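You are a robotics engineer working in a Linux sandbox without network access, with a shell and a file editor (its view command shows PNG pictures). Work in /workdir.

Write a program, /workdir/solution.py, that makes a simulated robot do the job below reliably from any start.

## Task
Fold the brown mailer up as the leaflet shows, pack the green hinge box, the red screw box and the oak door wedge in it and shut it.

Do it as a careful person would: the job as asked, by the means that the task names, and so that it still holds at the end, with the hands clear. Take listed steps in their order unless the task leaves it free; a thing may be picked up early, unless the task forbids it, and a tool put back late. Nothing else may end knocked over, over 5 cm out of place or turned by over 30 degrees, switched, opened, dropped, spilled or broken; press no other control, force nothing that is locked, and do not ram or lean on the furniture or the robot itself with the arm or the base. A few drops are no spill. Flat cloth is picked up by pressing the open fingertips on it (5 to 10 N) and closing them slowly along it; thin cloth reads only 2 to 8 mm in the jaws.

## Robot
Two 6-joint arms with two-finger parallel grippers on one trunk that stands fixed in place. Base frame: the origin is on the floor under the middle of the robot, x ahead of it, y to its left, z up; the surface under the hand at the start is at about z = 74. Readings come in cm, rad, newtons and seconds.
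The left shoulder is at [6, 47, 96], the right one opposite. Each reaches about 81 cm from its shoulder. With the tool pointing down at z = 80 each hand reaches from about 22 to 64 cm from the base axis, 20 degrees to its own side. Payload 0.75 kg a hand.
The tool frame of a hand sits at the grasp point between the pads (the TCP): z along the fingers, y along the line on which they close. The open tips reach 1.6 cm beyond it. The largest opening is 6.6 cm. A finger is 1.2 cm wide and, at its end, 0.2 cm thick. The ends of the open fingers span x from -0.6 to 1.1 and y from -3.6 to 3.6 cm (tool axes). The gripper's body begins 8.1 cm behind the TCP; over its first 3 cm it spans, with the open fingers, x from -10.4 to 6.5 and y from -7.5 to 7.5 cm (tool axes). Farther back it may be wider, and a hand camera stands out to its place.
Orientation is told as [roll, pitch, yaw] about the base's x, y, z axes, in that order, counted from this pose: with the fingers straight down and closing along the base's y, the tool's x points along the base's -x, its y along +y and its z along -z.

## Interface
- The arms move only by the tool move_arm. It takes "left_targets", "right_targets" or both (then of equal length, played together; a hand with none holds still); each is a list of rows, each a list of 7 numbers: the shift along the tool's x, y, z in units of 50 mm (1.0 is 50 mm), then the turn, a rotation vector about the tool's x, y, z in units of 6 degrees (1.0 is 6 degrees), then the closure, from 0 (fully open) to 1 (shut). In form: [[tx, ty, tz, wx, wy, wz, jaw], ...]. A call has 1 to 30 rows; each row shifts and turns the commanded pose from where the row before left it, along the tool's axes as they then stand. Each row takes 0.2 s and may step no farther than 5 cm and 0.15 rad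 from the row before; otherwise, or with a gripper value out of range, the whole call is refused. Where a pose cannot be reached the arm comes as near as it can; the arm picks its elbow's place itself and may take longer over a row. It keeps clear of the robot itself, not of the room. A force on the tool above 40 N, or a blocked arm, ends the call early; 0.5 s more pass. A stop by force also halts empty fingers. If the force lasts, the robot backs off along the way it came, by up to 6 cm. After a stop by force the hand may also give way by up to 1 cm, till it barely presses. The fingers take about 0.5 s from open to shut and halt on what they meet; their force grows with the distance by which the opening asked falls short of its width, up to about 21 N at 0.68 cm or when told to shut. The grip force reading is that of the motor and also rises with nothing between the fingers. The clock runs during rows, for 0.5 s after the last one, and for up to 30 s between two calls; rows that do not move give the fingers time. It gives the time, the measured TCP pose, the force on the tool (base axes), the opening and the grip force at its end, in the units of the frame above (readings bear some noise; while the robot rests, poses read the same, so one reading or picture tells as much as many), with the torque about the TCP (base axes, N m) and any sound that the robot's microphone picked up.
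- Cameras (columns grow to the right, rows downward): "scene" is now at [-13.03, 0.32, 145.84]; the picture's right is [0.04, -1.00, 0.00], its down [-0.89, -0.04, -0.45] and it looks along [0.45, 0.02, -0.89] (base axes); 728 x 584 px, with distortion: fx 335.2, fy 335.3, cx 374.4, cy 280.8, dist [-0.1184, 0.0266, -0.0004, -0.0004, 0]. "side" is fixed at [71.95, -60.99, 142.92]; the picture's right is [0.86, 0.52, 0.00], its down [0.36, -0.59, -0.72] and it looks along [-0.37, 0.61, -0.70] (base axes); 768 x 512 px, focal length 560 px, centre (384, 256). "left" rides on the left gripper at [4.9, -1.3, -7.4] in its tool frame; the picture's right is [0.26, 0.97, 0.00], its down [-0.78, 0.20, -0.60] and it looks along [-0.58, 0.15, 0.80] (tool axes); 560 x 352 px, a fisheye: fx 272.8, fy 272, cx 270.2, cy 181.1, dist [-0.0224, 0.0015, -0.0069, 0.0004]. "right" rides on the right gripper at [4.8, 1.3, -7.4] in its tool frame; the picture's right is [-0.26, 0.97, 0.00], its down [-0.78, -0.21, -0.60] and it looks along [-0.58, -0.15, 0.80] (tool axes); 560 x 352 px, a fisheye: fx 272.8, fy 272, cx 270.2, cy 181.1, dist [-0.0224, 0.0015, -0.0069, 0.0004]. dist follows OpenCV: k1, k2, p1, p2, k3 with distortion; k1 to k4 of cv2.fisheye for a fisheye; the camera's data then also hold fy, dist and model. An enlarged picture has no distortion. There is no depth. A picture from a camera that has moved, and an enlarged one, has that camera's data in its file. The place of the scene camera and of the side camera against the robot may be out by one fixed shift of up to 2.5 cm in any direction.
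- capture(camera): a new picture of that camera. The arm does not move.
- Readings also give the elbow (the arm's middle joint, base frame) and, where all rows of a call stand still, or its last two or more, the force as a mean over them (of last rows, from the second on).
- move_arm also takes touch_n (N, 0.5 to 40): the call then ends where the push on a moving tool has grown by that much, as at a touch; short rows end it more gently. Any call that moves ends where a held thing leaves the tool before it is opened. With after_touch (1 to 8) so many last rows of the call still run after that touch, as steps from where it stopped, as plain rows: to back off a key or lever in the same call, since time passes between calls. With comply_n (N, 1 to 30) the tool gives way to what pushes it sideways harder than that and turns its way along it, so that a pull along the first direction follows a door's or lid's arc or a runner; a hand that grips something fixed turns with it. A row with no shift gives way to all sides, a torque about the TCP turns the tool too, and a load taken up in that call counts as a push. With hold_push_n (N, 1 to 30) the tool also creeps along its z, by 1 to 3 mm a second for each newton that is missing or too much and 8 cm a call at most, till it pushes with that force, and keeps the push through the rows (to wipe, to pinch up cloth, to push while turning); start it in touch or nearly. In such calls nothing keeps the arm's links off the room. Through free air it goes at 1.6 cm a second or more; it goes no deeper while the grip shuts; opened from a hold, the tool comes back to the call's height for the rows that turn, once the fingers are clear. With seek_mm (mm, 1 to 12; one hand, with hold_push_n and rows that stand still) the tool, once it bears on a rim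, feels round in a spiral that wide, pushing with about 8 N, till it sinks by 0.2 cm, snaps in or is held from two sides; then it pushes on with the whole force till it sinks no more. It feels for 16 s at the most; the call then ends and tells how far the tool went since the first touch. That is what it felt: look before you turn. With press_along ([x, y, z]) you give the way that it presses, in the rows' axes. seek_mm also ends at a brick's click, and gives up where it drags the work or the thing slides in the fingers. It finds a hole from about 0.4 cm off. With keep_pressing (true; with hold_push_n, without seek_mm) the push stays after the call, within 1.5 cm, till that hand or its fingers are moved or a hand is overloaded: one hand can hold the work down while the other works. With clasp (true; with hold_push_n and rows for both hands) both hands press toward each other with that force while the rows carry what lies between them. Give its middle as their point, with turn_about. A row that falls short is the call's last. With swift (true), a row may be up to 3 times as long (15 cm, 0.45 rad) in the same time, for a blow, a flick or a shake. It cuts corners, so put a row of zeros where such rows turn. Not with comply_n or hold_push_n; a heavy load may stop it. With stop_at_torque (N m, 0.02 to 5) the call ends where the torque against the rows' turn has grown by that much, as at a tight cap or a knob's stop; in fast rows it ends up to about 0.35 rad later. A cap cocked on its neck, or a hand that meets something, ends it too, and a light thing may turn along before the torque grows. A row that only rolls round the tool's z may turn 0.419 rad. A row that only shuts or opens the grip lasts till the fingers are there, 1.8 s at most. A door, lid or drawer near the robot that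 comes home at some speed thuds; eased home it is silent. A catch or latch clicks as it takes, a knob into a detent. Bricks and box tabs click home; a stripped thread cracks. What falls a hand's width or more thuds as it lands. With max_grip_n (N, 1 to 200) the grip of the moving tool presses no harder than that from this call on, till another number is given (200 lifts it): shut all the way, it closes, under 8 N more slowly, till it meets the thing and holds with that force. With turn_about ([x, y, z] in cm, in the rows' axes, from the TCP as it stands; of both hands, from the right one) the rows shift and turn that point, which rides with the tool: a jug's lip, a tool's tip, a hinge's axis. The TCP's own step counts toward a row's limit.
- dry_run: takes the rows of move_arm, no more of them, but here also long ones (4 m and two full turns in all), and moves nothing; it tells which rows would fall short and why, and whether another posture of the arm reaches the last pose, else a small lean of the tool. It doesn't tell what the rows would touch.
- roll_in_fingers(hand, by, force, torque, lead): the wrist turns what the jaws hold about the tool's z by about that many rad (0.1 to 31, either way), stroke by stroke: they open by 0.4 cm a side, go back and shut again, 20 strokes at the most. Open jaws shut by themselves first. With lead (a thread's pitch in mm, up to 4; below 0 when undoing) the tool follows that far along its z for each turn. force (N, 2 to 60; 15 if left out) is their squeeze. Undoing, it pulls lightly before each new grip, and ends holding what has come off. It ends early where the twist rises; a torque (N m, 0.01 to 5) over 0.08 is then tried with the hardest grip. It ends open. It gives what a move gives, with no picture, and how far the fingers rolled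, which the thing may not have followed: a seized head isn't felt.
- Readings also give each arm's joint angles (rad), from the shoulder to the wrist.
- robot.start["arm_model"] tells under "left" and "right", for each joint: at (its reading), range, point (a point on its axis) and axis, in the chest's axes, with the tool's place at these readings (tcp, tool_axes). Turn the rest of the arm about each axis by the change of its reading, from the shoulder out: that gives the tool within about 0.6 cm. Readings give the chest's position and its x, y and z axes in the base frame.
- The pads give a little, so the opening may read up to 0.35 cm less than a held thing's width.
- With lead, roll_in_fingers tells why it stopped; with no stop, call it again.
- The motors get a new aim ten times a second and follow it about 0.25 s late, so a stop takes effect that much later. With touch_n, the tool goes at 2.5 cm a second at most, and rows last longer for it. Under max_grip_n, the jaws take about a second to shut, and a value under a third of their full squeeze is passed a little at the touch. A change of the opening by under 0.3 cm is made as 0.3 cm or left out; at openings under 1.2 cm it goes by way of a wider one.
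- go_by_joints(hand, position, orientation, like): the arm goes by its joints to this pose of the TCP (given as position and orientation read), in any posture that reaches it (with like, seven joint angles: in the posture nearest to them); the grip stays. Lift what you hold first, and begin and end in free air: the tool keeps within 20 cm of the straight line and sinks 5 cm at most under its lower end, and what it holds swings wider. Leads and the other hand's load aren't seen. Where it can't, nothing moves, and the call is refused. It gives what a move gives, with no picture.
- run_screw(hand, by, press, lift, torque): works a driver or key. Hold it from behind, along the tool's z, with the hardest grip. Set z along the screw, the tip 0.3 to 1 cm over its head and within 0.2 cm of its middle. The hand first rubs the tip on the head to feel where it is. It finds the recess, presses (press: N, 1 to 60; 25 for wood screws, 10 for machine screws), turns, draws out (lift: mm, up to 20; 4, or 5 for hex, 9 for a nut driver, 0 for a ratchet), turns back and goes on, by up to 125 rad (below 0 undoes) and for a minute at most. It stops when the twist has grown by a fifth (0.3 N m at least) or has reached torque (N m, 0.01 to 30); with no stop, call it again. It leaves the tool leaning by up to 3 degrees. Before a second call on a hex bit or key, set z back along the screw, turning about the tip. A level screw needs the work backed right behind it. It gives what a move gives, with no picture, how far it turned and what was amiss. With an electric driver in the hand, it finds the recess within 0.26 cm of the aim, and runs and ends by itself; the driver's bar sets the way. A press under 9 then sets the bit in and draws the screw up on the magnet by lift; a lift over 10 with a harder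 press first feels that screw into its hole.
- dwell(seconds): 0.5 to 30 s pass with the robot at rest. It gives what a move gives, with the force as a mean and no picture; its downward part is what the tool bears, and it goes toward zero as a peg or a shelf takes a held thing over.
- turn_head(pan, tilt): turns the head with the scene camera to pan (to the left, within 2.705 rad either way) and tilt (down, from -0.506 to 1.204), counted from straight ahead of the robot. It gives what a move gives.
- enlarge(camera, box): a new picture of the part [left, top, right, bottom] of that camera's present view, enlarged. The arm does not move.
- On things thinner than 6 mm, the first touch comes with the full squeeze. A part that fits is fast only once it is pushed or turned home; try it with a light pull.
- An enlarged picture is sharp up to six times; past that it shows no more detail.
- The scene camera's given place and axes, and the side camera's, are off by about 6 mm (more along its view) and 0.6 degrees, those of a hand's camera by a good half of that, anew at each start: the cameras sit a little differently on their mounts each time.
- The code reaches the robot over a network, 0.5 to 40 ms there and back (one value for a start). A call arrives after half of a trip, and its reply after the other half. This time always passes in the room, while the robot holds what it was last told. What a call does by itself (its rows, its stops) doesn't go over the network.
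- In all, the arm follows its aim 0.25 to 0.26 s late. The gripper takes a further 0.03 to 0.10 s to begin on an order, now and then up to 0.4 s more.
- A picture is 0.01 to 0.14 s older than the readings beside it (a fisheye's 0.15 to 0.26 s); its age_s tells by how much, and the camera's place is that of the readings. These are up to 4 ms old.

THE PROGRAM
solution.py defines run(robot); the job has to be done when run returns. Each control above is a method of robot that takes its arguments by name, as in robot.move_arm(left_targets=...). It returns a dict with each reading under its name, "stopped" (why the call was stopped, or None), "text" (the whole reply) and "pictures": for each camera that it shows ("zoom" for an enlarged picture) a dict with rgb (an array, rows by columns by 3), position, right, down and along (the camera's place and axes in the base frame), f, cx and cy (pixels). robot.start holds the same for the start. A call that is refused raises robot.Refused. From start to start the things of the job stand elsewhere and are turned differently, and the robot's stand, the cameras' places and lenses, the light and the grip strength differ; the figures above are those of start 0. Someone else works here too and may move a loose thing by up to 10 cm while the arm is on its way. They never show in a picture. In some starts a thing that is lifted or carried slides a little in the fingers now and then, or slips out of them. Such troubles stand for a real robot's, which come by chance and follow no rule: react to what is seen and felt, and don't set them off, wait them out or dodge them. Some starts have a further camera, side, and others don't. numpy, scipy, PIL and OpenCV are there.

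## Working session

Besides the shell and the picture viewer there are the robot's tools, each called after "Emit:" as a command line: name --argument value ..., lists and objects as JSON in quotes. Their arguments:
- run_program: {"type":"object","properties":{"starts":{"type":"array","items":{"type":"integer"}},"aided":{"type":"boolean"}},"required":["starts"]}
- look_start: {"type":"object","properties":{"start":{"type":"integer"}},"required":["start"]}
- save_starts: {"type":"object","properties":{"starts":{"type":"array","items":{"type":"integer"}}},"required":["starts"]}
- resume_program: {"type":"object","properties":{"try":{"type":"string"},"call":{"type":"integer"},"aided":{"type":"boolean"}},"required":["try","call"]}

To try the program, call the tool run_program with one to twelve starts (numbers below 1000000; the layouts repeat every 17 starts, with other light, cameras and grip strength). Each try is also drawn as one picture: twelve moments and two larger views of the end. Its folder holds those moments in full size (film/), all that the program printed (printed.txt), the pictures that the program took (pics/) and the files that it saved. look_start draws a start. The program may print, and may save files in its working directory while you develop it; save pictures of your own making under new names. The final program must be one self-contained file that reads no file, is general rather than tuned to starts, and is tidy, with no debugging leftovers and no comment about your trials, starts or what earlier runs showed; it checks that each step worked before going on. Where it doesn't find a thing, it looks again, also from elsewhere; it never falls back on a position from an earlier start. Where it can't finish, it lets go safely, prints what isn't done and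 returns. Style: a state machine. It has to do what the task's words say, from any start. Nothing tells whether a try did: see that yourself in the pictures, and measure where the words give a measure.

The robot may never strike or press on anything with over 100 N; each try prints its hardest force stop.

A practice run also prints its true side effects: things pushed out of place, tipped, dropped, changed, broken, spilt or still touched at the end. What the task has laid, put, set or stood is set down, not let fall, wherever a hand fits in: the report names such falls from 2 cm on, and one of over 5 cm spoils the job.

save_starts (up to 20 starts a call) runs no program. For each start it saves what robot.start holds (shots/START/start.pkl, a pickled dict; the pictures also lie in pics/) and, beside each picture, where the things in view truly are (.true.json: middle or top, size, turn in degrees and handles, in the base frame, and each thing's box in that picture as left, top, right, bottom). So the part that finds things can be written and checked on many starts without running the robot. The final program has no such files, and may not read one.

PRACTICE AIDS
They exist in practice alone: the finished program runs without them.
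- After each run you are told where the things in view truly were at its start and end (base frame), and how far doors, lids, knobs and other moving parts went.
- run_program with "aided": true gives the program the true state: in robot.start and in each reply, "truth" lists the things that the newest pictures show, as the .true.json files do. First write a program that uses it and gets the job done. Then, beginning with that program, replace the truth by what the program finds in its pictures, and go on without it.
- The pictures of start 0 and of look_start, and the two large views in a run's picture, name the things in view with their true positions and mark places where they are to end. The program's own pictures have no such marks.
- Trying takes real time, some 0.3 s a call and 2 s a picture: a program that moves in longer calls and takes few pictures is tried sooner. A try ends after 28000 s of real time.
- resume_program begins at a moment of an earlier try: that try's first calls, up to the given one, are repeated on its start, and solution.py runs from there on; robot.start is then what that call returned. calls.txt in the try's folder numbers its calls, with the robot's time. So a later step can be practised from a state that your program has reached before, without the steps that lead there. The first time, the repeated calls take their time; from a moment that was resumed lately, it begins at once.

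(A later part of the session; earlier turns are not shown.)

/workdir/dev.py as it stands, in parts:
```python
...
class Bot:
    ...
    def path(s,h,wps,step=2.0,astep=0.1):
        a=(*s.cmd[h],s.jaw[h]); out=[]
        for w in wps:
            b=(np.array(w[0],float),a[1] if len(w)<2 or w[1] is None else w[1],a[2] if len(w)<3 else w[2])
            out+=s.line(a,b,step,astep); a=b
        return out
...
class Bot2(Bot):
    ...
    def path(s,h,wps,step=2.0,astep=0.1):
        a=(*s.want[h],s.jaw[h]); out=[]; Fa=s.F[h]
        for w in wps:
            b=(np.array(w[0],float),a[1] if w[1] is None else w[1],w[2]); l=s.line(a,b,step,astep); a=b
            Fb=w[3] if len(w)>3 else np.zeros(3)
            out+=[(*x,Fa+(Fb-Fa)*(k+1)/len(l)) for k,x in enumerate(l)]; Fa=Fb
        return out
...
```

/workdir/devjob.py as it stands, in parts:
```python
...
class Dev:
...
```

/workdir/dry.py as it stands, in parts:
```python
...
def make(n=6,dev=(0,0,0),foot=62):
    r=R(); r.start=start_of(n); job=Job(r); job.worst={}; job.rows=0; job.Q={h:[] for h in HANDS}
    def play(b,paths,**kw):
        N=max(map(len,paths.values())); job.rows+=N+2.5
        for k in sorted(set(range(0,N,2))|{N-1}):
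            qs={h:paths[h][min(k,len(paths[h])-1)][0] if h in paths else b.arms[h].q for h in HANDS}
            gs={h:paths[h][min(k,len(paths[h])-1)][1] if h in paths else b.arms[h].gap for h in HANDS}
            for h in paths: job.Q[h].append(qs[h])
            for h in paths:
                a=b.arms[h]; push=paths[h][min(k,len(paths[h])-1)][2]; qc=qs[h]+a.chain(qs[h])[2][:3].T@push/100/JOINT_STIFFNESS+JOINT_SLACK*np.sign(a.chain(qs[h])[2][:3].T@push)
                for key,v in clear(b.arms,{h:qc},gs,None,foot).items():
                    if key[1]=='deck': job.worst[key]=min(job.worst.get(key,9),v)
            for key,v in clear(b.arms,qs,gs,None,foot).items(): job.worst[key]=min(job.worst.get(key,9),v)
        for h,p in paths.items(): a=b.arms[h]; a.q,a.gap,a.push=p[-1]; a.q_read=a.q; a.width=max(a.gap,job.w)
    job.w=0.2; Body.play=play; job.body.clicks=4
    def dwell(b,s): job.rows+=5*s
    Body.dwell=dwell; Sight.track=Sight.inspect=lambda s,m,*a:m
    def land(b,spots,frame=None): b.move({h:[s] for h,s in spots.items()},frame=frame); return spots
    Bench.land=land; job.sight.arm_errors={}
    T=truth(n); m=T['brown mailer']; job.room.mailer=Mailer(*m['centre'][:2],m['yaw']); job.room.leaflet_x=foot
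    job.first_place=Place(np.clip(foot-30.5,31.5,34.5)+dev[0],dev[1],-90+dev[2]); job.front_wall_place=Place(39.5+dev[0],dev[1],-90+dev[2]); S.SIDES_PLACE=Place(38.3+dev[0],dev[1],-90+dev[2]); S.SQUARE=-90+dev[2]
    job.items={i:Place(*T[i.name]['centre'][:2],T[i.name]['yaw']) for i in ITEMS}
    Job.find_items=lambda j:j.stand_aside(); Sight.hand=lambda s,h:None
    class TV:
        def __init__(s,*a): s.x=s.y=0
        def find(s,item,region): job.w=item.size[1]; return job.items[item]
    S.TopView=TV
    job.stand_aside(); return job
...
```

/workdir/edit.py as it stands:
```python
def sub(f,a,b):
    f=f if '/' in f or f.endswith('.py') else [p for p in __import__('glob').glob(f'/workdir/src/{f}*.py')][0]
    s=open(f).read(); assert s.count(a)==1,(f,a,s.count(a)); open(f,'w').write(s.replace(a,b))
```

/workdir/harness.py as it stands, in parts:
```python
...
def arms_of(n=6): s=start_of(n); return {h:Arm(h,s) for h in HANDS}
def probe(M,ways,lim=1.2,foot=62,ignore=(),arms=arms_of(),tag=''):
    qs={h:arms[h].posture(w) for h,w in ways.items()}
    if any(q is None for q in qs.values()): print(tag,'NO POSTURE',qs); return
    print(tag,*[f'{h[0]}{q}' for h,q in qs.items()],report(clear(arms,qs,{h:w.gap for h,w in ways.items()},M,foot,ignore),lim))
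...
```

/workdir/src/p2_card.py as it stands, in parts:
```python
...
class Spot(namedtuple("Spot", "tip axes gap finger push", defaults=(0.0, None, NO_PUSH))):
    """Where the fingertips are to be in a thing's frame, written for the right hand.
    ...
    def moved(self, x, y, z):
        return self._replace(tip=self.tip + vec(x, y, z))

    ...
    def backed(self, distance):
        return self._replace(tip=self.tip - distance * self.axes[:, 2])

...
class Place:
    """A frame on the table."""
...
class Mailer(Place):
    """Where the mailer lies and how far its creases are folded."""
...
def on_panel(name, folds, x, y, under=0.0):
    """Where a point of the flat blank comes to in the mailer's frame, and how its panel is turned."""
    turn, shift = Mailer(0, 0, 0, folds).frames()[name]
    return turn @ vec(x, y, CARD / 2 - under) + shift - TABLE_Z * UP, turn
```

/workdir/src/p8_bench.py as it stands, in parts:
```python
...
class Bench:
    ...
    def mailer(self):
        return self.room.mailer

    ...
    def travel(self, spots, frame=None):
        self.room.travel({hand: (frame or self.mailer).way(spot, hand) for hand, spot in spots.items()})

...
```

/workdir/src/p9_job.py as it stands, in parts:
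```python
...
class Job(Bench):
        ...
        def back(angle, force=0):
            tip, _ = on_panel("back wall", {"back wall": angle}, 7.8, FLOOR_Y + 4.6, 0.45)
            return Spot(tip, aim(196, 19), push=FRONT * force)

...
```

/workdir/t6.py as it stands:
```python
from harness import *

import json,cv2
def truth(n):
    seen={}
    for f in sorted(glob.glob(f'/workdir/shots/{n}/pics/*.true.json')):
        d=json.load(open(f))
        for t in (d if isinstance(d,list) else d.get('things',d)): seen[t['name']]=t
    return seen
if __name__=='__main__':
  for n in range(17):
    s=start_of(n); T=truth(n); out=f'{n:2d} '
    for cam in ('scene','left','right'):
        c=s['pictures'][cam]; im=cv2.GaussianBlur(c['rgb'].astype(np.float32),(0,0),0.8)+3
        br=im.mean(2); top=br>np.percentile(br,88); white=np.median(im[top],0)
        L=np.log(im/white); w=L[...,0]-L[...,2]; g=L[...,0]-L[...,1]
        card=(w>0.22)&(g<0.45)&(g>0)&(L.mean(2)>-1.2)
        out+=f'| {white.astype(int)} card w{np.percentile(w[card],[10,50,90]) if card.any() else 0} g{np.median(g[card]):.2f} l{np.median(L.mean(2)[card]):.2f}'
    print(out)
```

```bash
cd /workdir && export OMP_NUM_THREADS=1 && cat > t30.py <<'E'
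from harness import *
A=arms_of()
folds={'back wall':84,'front wall':86,'lid':-22}|{f'{h} {e} ear':90 for h in HANDS for e in ('front','back')}
def front(angle,az,p,X):
    tip, _ = on_panel("front wall", {"front wall": angle}, X, -FLOOR_Y - 5.2, 0.3)
    return Spot(tip, aim(az, p))
for az,p,X in ((125,42,6),(136,48,7),(136,55,7),(140,58,7)):
  for x,yaw in ((37,-86),(38.3,-90),(39.7,-94)):
    M=Mailer(x,0,yaw,folds)
    for s in (front(60,az,p,X).backed(1.5),front(99,az,p,X)):
        probe(M,{'left':M.way(s,'left'),'right':M.way(Spot(vec(0, -1, CARD), aim(-90, 100), 4),'right')},lim=1.0,tag=f'{az} {p} {x}',ignore=('front wall',))
E
python3 t30.py
```

```text
125 42 37 l[ 1.35  0.47  2.16 -1.79  0.58  2.44] r[ 1.06  0.9   1.17 -0.18  0.98 -2.06] l.cube/deck=-1.1 l.rail/deck=0.9
125 42 37 l[ 1.23  0.5   2.1  -1.87  0.52  2.41] r[ 1.06  0.9   1.17 -0.18  0.98 -2.06] l.rail/right arm=0.3 l.finger/right arm=0.6 l.finger/lFE=0.6 l.tip/right arm=0.8
125 42 38.3 l[ 1.27  0.45  2.2  -1.99  0.52  2.52] r[ 1.04  0.94  1.1  -0.18  1.02 -2.02] l.cube/deck=0.3
125 42 38.3 l[ 1.16  0.49  2.11 -2.06  0.45  2.49] r[ 1.04  0.94  1.1  -0.18  1.02 -2.02] l.rail/right arm=0.3 l.finger/right arm=0.6 l.finger/lFE=0.6 l.tip/right arm=0.8
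125 42 39.7 l[ 1.18  0.44  2.22 -2.22  0.46  2.62] r[ 1.02  0.97  1.02 -0.18  1.07 -1.97] 
125 42 39.7 l[ 1.07  0.49  2.11 -2.29  0.39  2.6 ] r[ 1.02  0.97  1.02 -0.18  1.07 -1.97] l.rail/right arm=0.3 l.finger/right arm=0.6 l.finger/lFE=0.6 l.tip/right arm=0.8
136 48 37 l[ 1.24  0.39  2.22 -1.95  0.35  2.36] r[ 1.06  0.9   1.17 -0.18  0.98 -2.06] l.cube/deck=0.1
136 48 37 l[ 1.13  0.43  2.14 -2.02  0.29  2.34] r[ 1.06  0.9   1.17 -0.18  0.98 -2.06] l.finger/lFE=-0.1 l.finger/right arm=0.6
136 48 38.3 l[ 1.15  0.38  2.24 -2.23  0.29  2.5 ] r[ 1.04  0.94  1.1  -0.18  1.02 -2.02] 
136 48 38.3 l[ 1.05  0.44  2.14 -2.31  0.22  2.5 ] r[ 1.04  0.94  1.1  -0.18  1.02 -2.02] l.finger/lFE=-0.1 l.finger/right arm=0.6
136 48 39.7 l[ 1.05  0.38  2.23 -2.6   0.23  2.74] r[ 1.02  0.97  1.02 -0.18  1.07 -1.97] 
136 48 39.7 l[ 0.97  0.45  2.11 -2.75  0.16  2.82] r[ 1.02  0.97  1.02 -0.18  1.07 -1.97] l.finger/lFE=-0.1 l.finger/right arm=0.6
136 55 37 l[ 1.2   0.37  2.14 -1.33  0.27  1.71] r[ 1.06  0.9   1.17 -0.18  0.98 -2.06] l.cube/deck=1.0
136 55 37 l[ 1.1   0.43  2.07 -1.24  0.22  1.54] r[ 1.06  0.9   1.17 -0.18  0.98 -2.06] l.finger/lFE=0.1 l.finger/right arm=0.3 l.d405/right arm=0.6 l.tip/right arm=0.9
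136 55 38.3 l[ 1.12  0.37  2.15 -1.39  0.19  1.65] r[ 1.04  0.94  1.1  -0.18  1.02 -2.02] 
136 55 38.3 l[ 1.03  0.43  2.05 -1.15  0.14  1.34] r[ 1.04  0.94  1.1  -0.18  1.02 -2.02] l.finger/lFE=0.1 l.finger/right arm=0.3 l.d405/right arm=0.6 l.tip/right arm=0.9
136 55 39.7 NO POSTURE {'left': None, 'right': array([ 1.02,  0.97,  1.02, -0.18,  1.07, -1.97])}
136 55 39.7 NO POSTURE {'left': None, 'right': array([ 1.02,  0.97,  1.02, -0.18,  1.07, -1.97])}
140 58 37 l[ 1.17  0.37  2.12 -0.99  0.23  1.29] r[ 1.06  0.9   1.17 -0.18  0.98 -2.06] 
140 58 37 l[ 1.07  0.42  2.04 -0.8   0.2   1.02] r[ 1.06  0.9   1.17 -0.18  0.98 -2.06] l.finger/right arm=0.1 l.finger/lFE=0.2 l.d405/right arm=0.3 l.tip/right arm=0.9
140 58 38.3 l[ 1.09  0.37  2.12 -0.82  0.16  1.  ] r[ 1.04  0.94  1.1  -0.18  1.02 -2.02] 
140 58 38.3 l[ 1.01  0.43  2.02 -0.48  0.15  0.59] r[ 1.04  0.94  1.1  -0.18  1.02 -2.02] l.finger/right arm=0.1 l.finger/lFE=0.2 l.d405/right arm=0.3 l.tip/right arm=0.9
140 58 39.7 l[ 1.01  0.37  2.11 -0.34  0.11  0.39] r[ 1.02  0.97  1.02 -0.18  1.07 -1.97] 
140 58 39.7 l[ 0.94  0.45  1.99  0.02  0.15 -0.03] r[ 1.02  0.97  1.02 -0.18  1.07 -1.97] l.finger/right arm=0.1 l.finger/lFE=0.2 l.d405/right arm=0.3 l.tip/right arm=0.9
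```

```bash
cd /workdir && export OMP_NUM_THREADS=1 && sed -i 's/for az,p,X in .*/for az,p,X in ((164,19,7.8),(158,25,7.5),(150,28,7),(140,32,7),(132,38,6.5)):/; s/front(60,az,p,X).backed(1.5)/front(64,az,p,X).moved(2,0,1)/; s/^folds=.*/&|{"left outer wall":40,"left wall top":8,"left inner wall":12}/' t30.py && python3 t30.py | sed 's/r\[[^]]*\]//'
```

```text
164 19 37 NO POSTURE {'left': None, 'right': array([ 1.06,  0.9 ,  1.17, -0.18,  0.98, -2.06])}
164 19 37 NO POSTURE {'left': None, 'right': array([ 1.06,  0.9 ,  1.17, -0.18,  0.98, -2.06])}
164 19 38.3 NO POSTURE {'left': None, 'right': array([ 1.04,  0.94,  1.1 , -0.18,  1.02, -2.02])}
164 19 38.3 l[ 0.74  0.67  2.28  2.54  1.07 -3.03]  l.finger/lI=-0.0 l.rail/lI=0.0 l.finger/lT=0.2 l.finger/lFE=0.6 l.finger/lO=0.9
164 19 39.7 l[ 0.65  0.65  2.33  2.39  1.12 -3.03]  l.rail/lI=0.5
164 19 39.7 l[ 0.65  0.69  2.2   2.35  1.05 -2.95]  l.finger/lI=-0.0 l.rail/lI=0.0 l.finger/lT=0.2 l.finger/lFE=0.6 l.finger/lO=0.9
158 25 37 NO POSTURE {'left': None, 'right': array([ 1.06,  0.9 ,  1.17, -0.18,  0.98, -2.06])}
158 25 37 NO POSTURE {'left': None, 'right': array([ 1.06,  0.9 ,  1.17, -0.18,  0.98, -2.06])}
158 25 38.3 NO POSTURE {'left': None, 'right': array([ 1.04,  0.94,  1.1 , -0.18,  1.02, -2.02])}
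158 25 38.3 l[ 0.82  0.59  2.3   2.72  0.9  -3.03]  l.rail/lI=0.0 l.finger/lI=0.2 l.finger/lFE=0.3 l.finger/lT=0.8
158 25 39.7 l[ 0.74  0.56  2.37  2.56  0.96 -3.02]  l.rail/lI=0.9
158 25 39.7 l[ 0.73  0.61  2.23  2.51  0.88 -2.95]  l.rail/lI=0.0 l.finger/lI=0.2 l.finger/lFE=0.3 l.finger/lT=0.8
150 28 37 NO POSTURE {'left': None, 'right': array([ 1.06,  0.9 ,  1.17, -0.18,  0.98, -2.06])}
150 28 37 NO POSTURE {'left': None, 'right': array([ 1.06,  0.9 ,  1.17, -0.18,  0.98, -2.06])}
150 28 38.3 NO POSTURE {'left': None, 'right': array([ 1.04,  0.94,  1.1 , -0.18,  1.02, -2.02])}
150 28 38.3 NO POSTURE {'left': None, 'right': array([ 1.04,  0.94,  1.1 , -0.18,  1.02, -2.02])}
150 28 39.7 NO POSTURE {'left': None, 'right': array([ 1.02,  0.97,  1.02, -0.18,  1.07, -1.97])}
150 28 39.7 l[ 0.83  0.57  2.25  2.78  0.78 -3.02]  l.finger/lFE=0.0 l.rail/lI=0.1
140 32 37 l[ 1.21  0.47  2.39 -2.63  0.76  2.98]  l.rail/deck=-0.3 l.cube/deck=0.6 l.motor/deck=0.9
140 32 37 l[ 1.13  0.52  2.28 -2.7   0.7   2.97]  l.finger/lFE=0.1 l.rail/lI=0.2
140 32 38.3 NO POSTURE {'left': None, 'right': array([ 1.04,  0.94,  1.1 , -0.18,  1.02, -2.02])}
140 32 38.3 NO POSTURE {'left': None, 'right': array([ 1.04,  0.94,  1.1 , -0.18,  1.02, -2.02])}
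140 32 39.7 NO POSTURE {'left': None, 'right': array([ 1.02,  0.97,  1.02, -0.18,  1.07, -1.97])}
140 32 39.7 NO POSTURE {'left': None, 'right': array([ 1.02,  0.97,  1.02, -0.18,  1.07, -1.97])}
132 38 37 l[ 1.27  0.44  2.3  -2.24  0.61  2.74]  l.cube/deck=-0.2 l.rail/deck=0.6
132 38 37 l[ 1.19  0.5   2.19 -2.28  0.55  2.7 ]  l.finger/lFE=0.3 l.rail/lI=0.6 l.finger/right arm=0.8
132 38 38.3 l[ 1.17  0.43  2.32 -2.48  0.57  2.84]  
132 38 38.3 l[ 1.11  0.49  2.2  -2.51  0.51  2.8 ]  l.finger/lFE=0.3 l.rail/lI=0.6 l.finger/right arm=0.8
132 38 39.7 l[ 1.06  0.43  2.32 -2.73  0.54  2.95]  
132 38 39.7 l[ 1.02  0.5   2.19 -2.76  0.47  2.93]  l.finger/lFE=0.3 l.rail/lI=0.6 l.finger/right arm=0.8
```

```bash
cd /workdir && export OMP_NUM_THREADS=1 && sed -i 's/for az,p,X in .*/for az,p,X in ((125,42,6),(125,46,6.5),(122,49,7),(128,44,6.5)):/; s/front(64,az,p,X).moved(2,0,1)/front(66,az,p,X).moved(1,0,1)/' t30.py && python3 t30.py | sed 's/r\[[^]]*\]//'
```

```text
125 42 37 l[ 1.31  0.46  2.16 -1.82  0.56  2.44]  l.cube/deck=-0.4
125 42 37 l[ 1.23  0.5   2.1  -1.87  0.52  2.41]  l.rail/right arm=0.3 l.finger/right arm=0.6 l.finger/lFE=0.6 l.tip/right arm=0.8
125 42 38.3 l[ 1.22  0.45  2.19 -2.03  0.5   2.52]  
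125 42 38.3 l[ 1.16  0.49  2.11 -2.06  0.45  2.49]  l.rail/right arm=0.3 l.finger/right arm=0.6 l.finger/lFE=0.6 l.tip/right arm=0.8
125 42 39.7 l[ 1.13  0.44  2.21 -2.26  0.44  2.63]  
125 42 39.7 l[ 1.07  0.49  2.11 -2.29  0.39  2.6 ]  l.rail/right arm=0.3 l.finger/right arm=0.6 l.finger/lFE=0.6 l.tip/right arm=0.8
125 46 37 l[ 1.28  0.43  2.15 -1.69  0.49  2.28]  l.cube/deck=-0.0
125 46 37 l[ 1.21  0.48  2.09 -1.71  0.45  2.24]  l.finger/lFE=0.5 l.rail/right arm=0.5 l.finger/right arm=0.6
125 46 38.3 l[ 1.2   0.42  2.18 -1.88  0.42  2.35]  
125 46 38.3 l[ 1.13  0.47  2.1  -1.89  0.37  2.3 ]  l.finger/lFE=0.5 l.rail/right arm=0.5 l.finger/right arm=0.6
125 46 39.7 l[ 1.11  0.42  2.19 -2.11  0.34  2.45]  
125 46 39.7 l[ 1.06  0.47  2.09 -2.1   0.3   2.4 ]  l.finger/lFE=0.5 l.rail/right arm=0.5 l.finger/right arm=0.6
122 49 37 l[ 1.28  0.42  2.13 -1.49  0.49  2.13]  l.cube/deck=0.3
122 49 37 l[ 1.21  0.47  2.06 -1.5   0.45  2.07]  l.finger/lFE=0.2 l.rail/right arm=0.3 l.finger/right arm=0.7
122 49 38.3 l[ 1.2   0.41  2.15 -1.64  0.4   2.16]  
122 49 38.3 l[ 1.13  0.46  2.07 -1.62  0.37  2.08]  l.finger/lFE=0.2 l.rail/right arm=0.3 l.finger/right arm=0.7
122 49 39.7 l[ 1.11  0.4   2.16 -1.81  0.32  2.2 ]  
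122 49 39.7 l[ 1.06  0.46  2.07 -1.77  0.28  2.11]  l.finger/lFE=0.2 l.rail/right arm=0.3 l.finger/right arm=0.7
128 44 37 l[ 1.27  0.43  2.19 -1.87  0.49  2.42]  l.cube/deck=-0.1
128 44 37 l[ 1.2   0.47  2.12 -1.91  0.45  2.39]  l.finger/lFE=0.3 l.finger/right arm=0.6
128 44 38.3 l[ 1.19  0.42  2.21 -2.09  0.43  2.51]  
128 44 38.3 l[ 1.12  0.47  2.13 -2.12  0.38  2.48]  l.finger/lFE=0.3 l.finger/right arm=0.6
128 44 39.7 l[ 1.1   0.42  2.22 -2.35  0.37  2.64]  
128 44 39.7 l[ 1.04  0.47  2.12 -2.38  0.32  2.62]  l.finger/lFE=0.3 l.finger/right arm=0.6
```

```bash
cd /workdir && export OMP_NUM_THREADS=1 && python3 - <<'E'
from edit import sub
sub('p9','7, -FLOOR_Y - 5.2, 0.3)\n            return Spot(tip, aim(136, 48)','6.3, -FLOOR_Y - 5.2, 0.3)\n            return Spot(tip, aim(125, 45)')
sub('p9','SIDES_PLACE = Place(38.3, 0, SQUARE)','SIDES_PLACE = Place(38.6, 0, SQUARE + 1)')
sub('p9','SIDES_PLACE, (1.4, 4.5), None','SIDES_PLACE, (1.3, 4.5), None')
sub('p9','''        behind = back(min(self.mailer.folds["back wall"], 82) - 14)
''','''        behind = back(min(self.mailer.folds["back wall"], 82) - 14)
        before = front(min(self.mailer.folds["front wall"], 82) - 16).moved(1, 0, 1)
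''')
sub('p9','self.travel({LEFT: front(60).backed(1.5)})','self.travel({LEFT: before})')
sub('p9','[front(85), front(60).backed(1.5)]','[front(85), before]')
E
sed -i 's/S.SIDES_PLACE=Place(38.3+/S.SIDES_PLACE=Place(38.6+/' dry.py
for d in "1.3 0 -3.5" "-1.3 0 5.5" ; do echo == $d; python3 dry.py 6 $d; done
cat > solution.py <<'E'
import sys; sys.path.insert(0,'/workdir')
from devjob import *
def run(robot): Dev(robot,quiet=True,until=lambda l,k:k>55).run()
E
```

```text
== 1.3 0 -3.5
lift_wing 22s cpu0.8 q4min 0.62 l.rail/right arm=0.6 
square_walls 44s cpu1.9 q4min 0.24 l.rail/right arm=0.4 l.finger/right arm=0.5 
== -1.3 0 5.5
place_blank 12s cpu0.6 q4min 0.62 l.d405/right arm=-0.2 
lift_wing 22s cpu0.9 q4min 0.67 l.rail/right arm=0.6 
raise_lid 43s cpu1.5 q4min 0.69 r.cube/deck=-1.3 r.motor/deck=0.4 
fold_ear left front 28s cpu1.0 q4min 0.66 l.rail/deck=0.1 
square_walls 42s cpu1.8 q4min 0.47 l.cube/deck=-0.2 l.rail/right arm=0.4 l.finger/right arm=0.5 
```

Emit:
run_program --starts '[1,13,10,2]' --aided true

```text
start 1: the program ran to its end; ended at 1309 s after 671 calls; force stops 0; side effects: none; picture: runs/075_start1/film.png
truly, at the start (base frame, cm): brown mailer middle [50.9, -0.6, 74.1], turned 88.0 degrees; green hinge box middle [43.8, 22.9, 74.9], turned -96.0 degrees; brown mailer inside top [50.5, -0.6, 74.3], turned 88.0 degrees; red screw box middle [30.9, -27.8, 74.9], turned -154.0 degrees; oak door wedge middle [52.3, -35.0, 74.9], turned 153.0 degrees; brown mailer right lid wing middle [33.7, 10.7, 74.1], turned to 0.0 degrees (shut 90.0, open 0.0); brown mailer right back ear middle [42.5, 11.4, 74.1], turned to 0.0 degrees (shut 90.0, open 0.0); brown mailer lid middle [33.4, -0.1, 74.1], turned to -0.0 degrees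 (shut 90.0, open 0.0); brown mailer tuck flap middle [25.2, 0.1, 74.1], turned to -0.0 degrees (shut 90.0, open 0.0); brown mailer back wall middle [42.1, -0.4, 74.1], turned to -0.0 degrees (shut 90.0, open 0.0); brown mailer right outer wall middle [51.2, 12.1, 74.1], turned to -0.0 degrees (shut 90.0, open 0.0); brown mailer left inner wall middle [50.3, -20.3, 74.1], turned to 0.0 degrees (shut 90.0, open 0.0); brown mailer right wall top middle [51.3, 15.6, 74.1], turned to 0.0 degrees (shut 90.0, open 0.0); brown mailer left wall top middle [50.4, -16.8, 74.1], turned to 0.0 degrees (shut 90.0, open 0.0); brown mailer right inner wall middle [51.4, 19.0, 74.1], turned to 0.0 degrees (shut 90.0, open 0.0); brown mailer left back ear middle [41.9, -12.1, 74.1], turned to 0.0 degrees (shut 90.0, open 0.0)
truly, at the end (base frame, cm): brown mailer middle [33.7, 1.4, 79.3], turned -89.0 degrees; green hinge box middle [44.5, 41.5, 74.9], turned 1.0 degrees; brown mailer inside top [34.0, 1.4, 79.0], turned -89.0 degrees; red screw box middle [30.0, -42.0, 74.9], turned 178.0 degrees; oak door wedge middle [52.3, -35.0, 74.9], turned 153.0 degrees; brown mailer left front ear middle [35.1, 10.7, 83.5], turned to 89.5 degrees (shut 90.0, open 0.0); brown mailer right wall top middle [38.8, -12.2, 81.3], turned to 20.3 degrees (shut 90.0, open 0.0); brown mailer left outer wall middle [36.4, 11.1, 80.5], turned to 89.7 degrees (shut 90.0, open 0.0); brown mailer left wall top middle [39.4, 10.8, 81.8], turned to 75.3 degrees (shut 90.0, open 0.0); brown mailer left inner wall middle [36.6, 10.4, 80.6], turned to 103.8 degrees (shut 90.0, open 0.0); brown mailer right outer wall middle [36.2, -10.2, 80.3], turned to 50.1 degrees (shut 90.0, open 0.0); brown mailer right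 front ear middle [35.5, -7.9, 83.5], turned to 88.7 degrees (shut 90.0, open 0.0); brown mailer right inner wall middle [40.5, -9.7, 82.0], turned to 77.0 degrees (shut 90.0, open 0.0); brown mailer left back ear middle [37.9, 10.7, 77.3], turned to 89.6 degrees (shut 90.0, open 0.0); brown mailer left lid wing middle [47.2, 12.4, 75.3], turned to 1.7 degrees (shut 90.0, open 0.0); brown mailer right back ear middle [38.3, -7.9, 77.3], turned to 86.8 degrees (shut 90.0, open 0.0)
truly, parts that move: brown mailer right lid wing turns from 90 (shut) to 0 (open) degrees: 0 at the start, 0 to 1 on the way, 0.6 at the end; brown mailer right back ear turns from 90 (shut) to 0 (open) degrees: 0 at the start, -19.2 to 152.3 on the way, 86.8 at the end; brown mailer lid turns from 90 (shut) to 0 (open) degrees: -0 at the start, -43.9 to 5.3 on the way, -22 at the end; brown mailer tuck flap turns from 90 (shut) to 0 (open) degrees: -0 at the start, -0.5 to 0.5 on the way, -0.5 at the end; brown mailer back wall turns from 90 (shut) to 0 (open) degrees: -0 at the start, -0.1 to 149.4 on the way, 88.8 at the end; brown mailer right outer wall turns from 90 (shut) to 0 (open) degrees: -0 at the start, -0.1 to 91.2 on the way, 50.1 at the end; brown mailer left inner wall turns from 90 (shut) to 0 (open) degrees: 0 at the start, -0.1 to 110.2 on the way, 103.8 at the end; brown mailer right wall top turns from 90 (shut) to 0 (open) degrees: 0 at the start, -9.2 to 69.9 on the way, 20.3 at the end

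start 13: the program ran to its end; ended at 1473 s after 808 calls; force stops 0; side effects: none; picture: runs/075_start13/film.png
truly, at the start (base frame, cm): brown mailer middle [41.3, 3.1, 74.1], turned 33.0 degrees; green hinge box middle [38.4, 38.8, 74.9], turned 142.0 degrees; brown mailer inside top [41.0, 3.5, 74.3], turned 33.0 degrees; red screw box middle [38.4, -31.0, 74.9], turned 125.0 degrees; oak door wedge middle [54.3, -29.0, 74.9], turned -35.0 degrees; brown mailer left front ear middle [36.1, -10.6, 74.1], turned to -0.0 degrees (shut 90.0, open 0.0); brown mailer back wall middle [36.4, 10.5, 74.1], turned to -0.0 degrees (shut 90.0, open 0.0); brown mailer lid middle [31.7, 17.7, 74.1], turned to -0.0 degrees (shut 90.0, open 0.0); brown mailer left back ear middle [26.7, 4.0, 74.1], turned to 0.0 degrees (shut 90.0, open 0.0); brown mailer left lid wing middle [22.7, 11.9, 74.1], turned to -0.0 degrees (shut 90.0, open 0.0); brown mailer left outer wall middle [30.6, -3.8, 74.1], turned to -0.0 degrees (shut 90.0, open 0.0); brown mailer right back ear middle [46.4, 16.8, 74.1], turned to 0.0 degrees (shut 90.0, open 0.0); brown mailer left wall top middle [27.7, -5.7, 74.1], turned to -0.0 degrees (shut 90.0, open 0.0); brown mailer front wall middle [46.0, -4.2, 74.1], turned to 0.0 degrees (shut 90.0, open 0.0); brown mailer right lid wing middle [40.7, 23.7, 74.1], turned to 0.0 degrees (shut 90.0, open 0.0); brown mailer left inner wall middle [24.8, -7.6, 74.1], turned to -0.0 degrees (shut 90.0, open 0.0)
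truly, at the end (base frame, cm): brown mailer middle [33.5, 7.1, 74.1], turned -95.0 degrees; green hinge box middle [34.8, 12.0, 75.2], turned -5.0 degrees; brown mailer inside top [33.9, 7.0, 74.3], turned -95.0 degrees; red screw box middle [39.2, -41.9, 74.9], turned -180.0 degrees; oak door wedge middle [51.9, -39.4, 74.9], turned 7.0 degrees; brown mailer left lid wing middle [42.0, 17.1, 85.6], turned to 2.7 degrees (shut 90.0, open 0.0); brown mailer left wall top middle [34.3, 16.3, 80.5], turned to 87.3 degrees (shut 90.0, open 0.0); brown mailer left front ear middle [31.2, 16.6, 77.2], turned to 89.5 degrees (shut 90.0, open 0.0); brown mailer left outer wall middle [34.4, 16.6, 77.3], turned to 89.6 degrees (shut 90.0, open 0.0); brown mailer left inner wall middle [34.3, 15.9, 77.4], turned to 92.0 degrees (shut 90.0, open 0.0); brown mailer left back ear middle [37.4, 16.0, 77.1], turned to 89.5 degrees (shut 90.0, open 0.0); brown mailer tuck flap middle [44.1, 6.1, 93.2], turned to -0.9 degrees (shut 90.0, open 0.0); brown mailer front wall middle [27.9, 7.6, 77.3], turned to 90.0 degrees (shut 90.0, open 0.0); brown mailer lid middle [41.1, 6.4, 85.6], turned to -22.2 degrees (shut 90.0, open 0.0)
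truly, parts that move: brown mailer left front ear turns from 90 (shut) to 0 (open) degrees: -0 at the start, -17 to 147.2 on the way, 89.5 at the end; brown mailer back wall turns from 90 (shut) to 0 (open) degrees: -0 at the start, -0.1 to 150.6 on the way, 90.6 at the end; brown mailer lid turns from 90 (shut) to 0 (open) degrees: -0 at the start, -45.1 to 5.1 on the way, -22.2 at the end; brown mailer left back ear turns from 90 (shut) to 0 (open) degrees: 0 at the start, -36 to 152.4 on the way, 89.5 at the end; brown mailer left lid wing turns from 90 (shut) to 0 (open) degrees: -0 at the start, -16.2 to 61.7 on the way, 2.7 at the end; brown mailer left outer wall turns from 90 (shut) to 0 (open) degrees: -0 at the start, -0.1 to 90.7 on the way, 89.6 at the end; brown mailer right back ear turns from 90 (shut) to 0 (open) degrees: 0 at the start, -22.5 to 155 on the way, 89.5 at the end; brown mailer left wall top turns from 90 (shut) to 0 (open) degrees: -0 at the start, -0.3 to 88.1 on the way, 87.3 at the end

start 10: the program ran to its end; ended at 1058 s after 568 calls; force stops 0; side effects: none; picture: runs/075_start10/film.png
truly, at the start (base frame, cm): brown mailer middle [36.0, -6.6, 74.1], turned -109.0 degrees; green hinge box middle [25.1, 37.7, 74.9], turned -169.0 degrees; brown mailer inside top [36.4, -6.7, 74.3], turned -109.0 degrees; red screw box middle [39.1, -27.7, 74.9], turned 135.0 degrees; oak door wedge middle [27.3, -39.4, 74.9], turned -94.0 degrees; brown mailer left front ear middle [31.6, 7.3, 74.1], turned to -0.0 degrees (shut 90.0, open 0.0); brown mailer left outer wall middle [40.1, 5.5, 74.1], turned to -0.0 degrees (shut 90.0, open 0.0); brown mailer left wall top middle [41.2, 8.8, 74.1], turned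 to 0.0 degrees (shut 90.0, open 0.0); brown mailer left inner wall middle [42.3, 12.0, 74.1], turned to 0.0 degrees (shut 90.0, open 0.0); brown mailer front wall middle [27.7, -3.8, 74.1], turned to 0.0 degrees (shut 90.0, open 0.0); brown mailer left back ear middle [48.0, 1.8, 74.1], turned to 0.0 degrees (shut 90.0, open 0.0); brown mailer right inner wall middle [29.7, -25.2, 74.1], turned to 0.0 degrees (shut 90.0, open 0.0); brown mailer right back ear middle [40.5, -20.5, 74.1], turned to 0.0 degrees (shut 90.0, open 0.0); brown mailer right lid wing middle [49.1, -22.4, 74.1], turned to 0.0 degrees (shut 90.0, open 0.0); brown mailer right wall top middle [30.8, -22.0, 74.1], turned to -0.0 degrees (shut 90.0, open 0.0); brown mailer back wall middle [44.4, -9.4, 74.1], turned to -0.0 degrees (shut 90.0, open 0.0)
truly, at the end (base frame, cm): brown mailer middle [36.8, -0.9, 74.1], turned -90.0 degrees; green hinge box middle [37.6, 3.7, 75.2], turned 0.0 degrees; brown mailer inside top [37.2, -0.9, 74.3], turned -90.0 degrees; red screw box middle [37.0, -1.8, 75.2], turned 0.0 degrees; oak door wedge middle [36.4, -7.1, 75.2], turned 171.0 degrees; brown mailer right wall top middle [36.8, -10.1, 80.5], turned to 88.2 degrees (shut 90.0, open 0.0); brown mailer right front ear middle [33.6, -10.1, 77.2], turned to 89.5 degrees (shut 90.0, open 0.0); brown mailer right outer wall middle [36.8, -10.5, 77.3], turned to 89.6 degrees (shut 90.0, open 0.0); brown mailer right inner wall middle [36.8, -9.8, 77.4], turned to 91.5 degrees (shut 90.0, open 0.0); brown mailer right lid wing middle [36.9, -9.4, 77.9], turned to 88.7 degrees (shut 90.0, open 0.0); brown mailer right back ear middle [39.9, -10.2, 77.1], turned to 89.5 degrees (shut 90.0, open 0.0);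 brown mailer left wall top middle [36.9, 8.4, 80.5], turned to 87.5 degrees (shut 90.0, open 0.0); brown mailer left front ear middle [33.7, 8.4, 77.2], turned to 89.5 degrees (shut 90.0, open 0.0); brown mailer left outer wall middle [36.9, 8.7, 77.3], turned to 89.6 degrees (shut 90.0, open 0.0); brown mailer left inner wall middle [36.9, 8.0, 77.4], turned to 91.9 degrees (shut 90.0, open 0.0); brown mailer left lid wing middle [37.0, 7.6, 77.9], turned to 89.0 degrees (shut 90.0, open 0.0)
truly, parts that move: brown mailer left front ear turns from 90 (shut) to 0 (open) degrees: -0 at the start, -31.2 to 144.7 on the way, 89.5 at the end; brown mailer left outer wall turns from 90 (shut) to 0 (open) degrees: -0 at the start, -0.1 to 90.4 on the way, 89.6 at the end; brown mailer left wall top turns from 90 (shut) to 0 (open) degrees: 0 at the start, -0.2 to 89.3 on the way, 87.5 at the end; brown mailer left inner wall turns from 90 (shut) to 0 (open) degrees: 0 at the start, 0 to 109.5 on the way, 91.9 at the end; brown mailer front wall turns from 90 (shut) to 0 (open) degrees: 0 at the start, 0 to 147.8 on the way, 89.3 at the end; brown mailer left back ear turns from 90 (shut) to 0 (open) degrees: 0 at the start, -27.9 to 152.7 on the way, 89.5 at the end; brown mailer right inner wall turns from 90 (shut) to 0 (open) degrees: 0 at the start, 0 to 109.6 on the way, 91.5 at the end; brown mailer right back ear turns from 90 (shut) to 0 (open) degrees: 0 at the start, -16.5 to 151.8 on the way, 89.5 at the end

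start 2: the program ran to its end; ended at 1093 s after 574 calls; force stops 0; side effects: none; picture: runs/075_start2/film.png
truly, at the start (base frame, cm): brown mailer middle [33.5, -12.2, 74.1], turned -72.0 degrees; green hinge box middle [35.2, 24.6, 74.9], turned -57.0 degrees; brown mailer inside top [33.9, -12.1, 74.3], turned -72.0 degrees; red screw box middle [56.3, -50.2, 74.9], turned -22.0 degrees; oak door wedge middle [28.8, -42.9, 74.9], turned -35.0 degrees; brown mailer left back ear middle [38.1, 1.6, 74.1], turned to 0.0 degrees (shut 90.0, open 0.0); brown mailer left outer wall middle [29.5, -0.1, 74.1], turned to -0.0 degrees (shut 90.0, open 0.0); brown mailer left wall top middle [28.4, 3.2, 74.1], turned to 0.0 degrees (shut 90.0, open 0.0); brown mailer back wall middle [41.9, -9.5, 74.1], turned to -0.0 degrees (shut 90.0, open 0.0); brown mailer left inner wall middle [27.4, 6.5, 74.1], turned to 0.0 degrees (shut 90.0, open 0.0); brown mailer left lid wing middle [46.7, 3.5, 74.1], turned to 0.0 degrees (shut 90.0, open 0.0); brown mailer right inner wall middle [39.6, -30.9, 74.1], turned to 0.0 degrees (shut 90.0, open 0.0); brown mailer left front ear middle [21.6, -3.8, 74.1], turned to -0.0 degrees (shut 90.0, open 0.0); brown mailer right wall top middle [38.5, -27.7, 74.1], turned to 0.0 degrees (shut 90.0, open 0.0); brown mailer lid middle [50.1, -6.8, 74.1], turned to -0.0 degrees (shut 90.0, open 0.0); brown mailer front wall middle [25.1, -15.0, 74.1], turned to 0.0 degrees (shut 90.0, open 0.0)
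truly, at the end (base frame, cm): brown mailer middle [35.9, -0.7, 74.1], turned -90.0 degrees; green hinge box middle [36.2, 3.9, 75.2], turned -179.0 degrees; brown mailer inside top [36.3, -0.7, 74.3], turned -90.0 degrees; red screw box middle [35.6, -1.6, 75.2], turned -179.0 degrees; oak door wedge middle [35.3, -6.2, 75.2], turned 180.0 degrees; brown mailer right wall top middle [35.9, -10.0, 80.5], turned to 88.4 degrees (shut 90.0, open 0.0); brown mailer right front ear middle [32.7, -10.0, 77.2], turned to 89.5 degrees (shut 90.0, open 0.0); brown mailer right outer wall middle [35.9, -10.3, 77.3], turned to 89.6 degrees (shut 90.0, open 0.0); brown mailer right inner wall middle [35.9, -9.6, 77.4], turned to 91.3 degrees (shut 90.0, open 0.0); brown mailer left wall top middle [35.9, 8.6, 80.5], turned to 88.1 degrees (shut 90.0, open 0.0); brown mailer right lid wing middle [36.0, -9.2, 77.9], turned to 88.6 degrees (shut 90.0, open 0.0); brown mailer right back ear middle [39.0, -10.0, 77.1], turned to 89.5 degrees (shut 90.0, open 0.0); brown mailer left front ear middle [32.7, 8.6, 77.2], turned to 89.5 degrees (shut 90.0, open 0.0); brown mailer left outer wall middle [35.9, 8.9, 77.3], turned to 89.6 degrees (shut 90.0, open 0.0); brown mailer left inner wall middle [35.9, 8.2, 77.4], turned to 91.2 degrees (shut 90.0, open 0.0); brown mailer left lid wing middle [36.0, 7.8, 77.9], turned to 89.0 degrees (shut 90.0, open 0.0)
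truly, parts that move: brown mailer left back ear turns from 90 (shut) to 0 (open) degrees: 0 at the start, -32 to 154.1 on the way, 89.5 at the end; brown mailer left outer wall turns from 90 (shut) to 0 (open) degrees: -0 at the start, -0.1 to 90.4 on the way, 89.6 at the end; brown mailer left wall top turns from 90 (shut) to 0 (open) degrees: 0 at the start, -0.3 to 89.9 on the way, 88.1 at the end; brown mailer back wall turns from 90 (shut) to 0 (open) degrees: -0 at the start, -0 to 149.5 on the way, 91 at the end; brown mailer left inner wall turns from 90 (shut) to 0 (open) degrees: 0 at the start, 0 to 110 on the way, 91.2 at the end; brown mailer left lid wing turns from 90 (shut) to 0 (open) degrees: 0 at the start, -14.7 to 91.8 on the way, 89 at the end; brown mailer right inner wall turns from 90 (shut) to 0 (open) degrees: 0 at the start, -0.1 to 109 on the way, 91.3 at the end; brown mailer left front ear turns from 90 (shut) to 0 (open) degrees: -0 at the start, -30.8 to 151.2 on the way, 89.5 at the end
```

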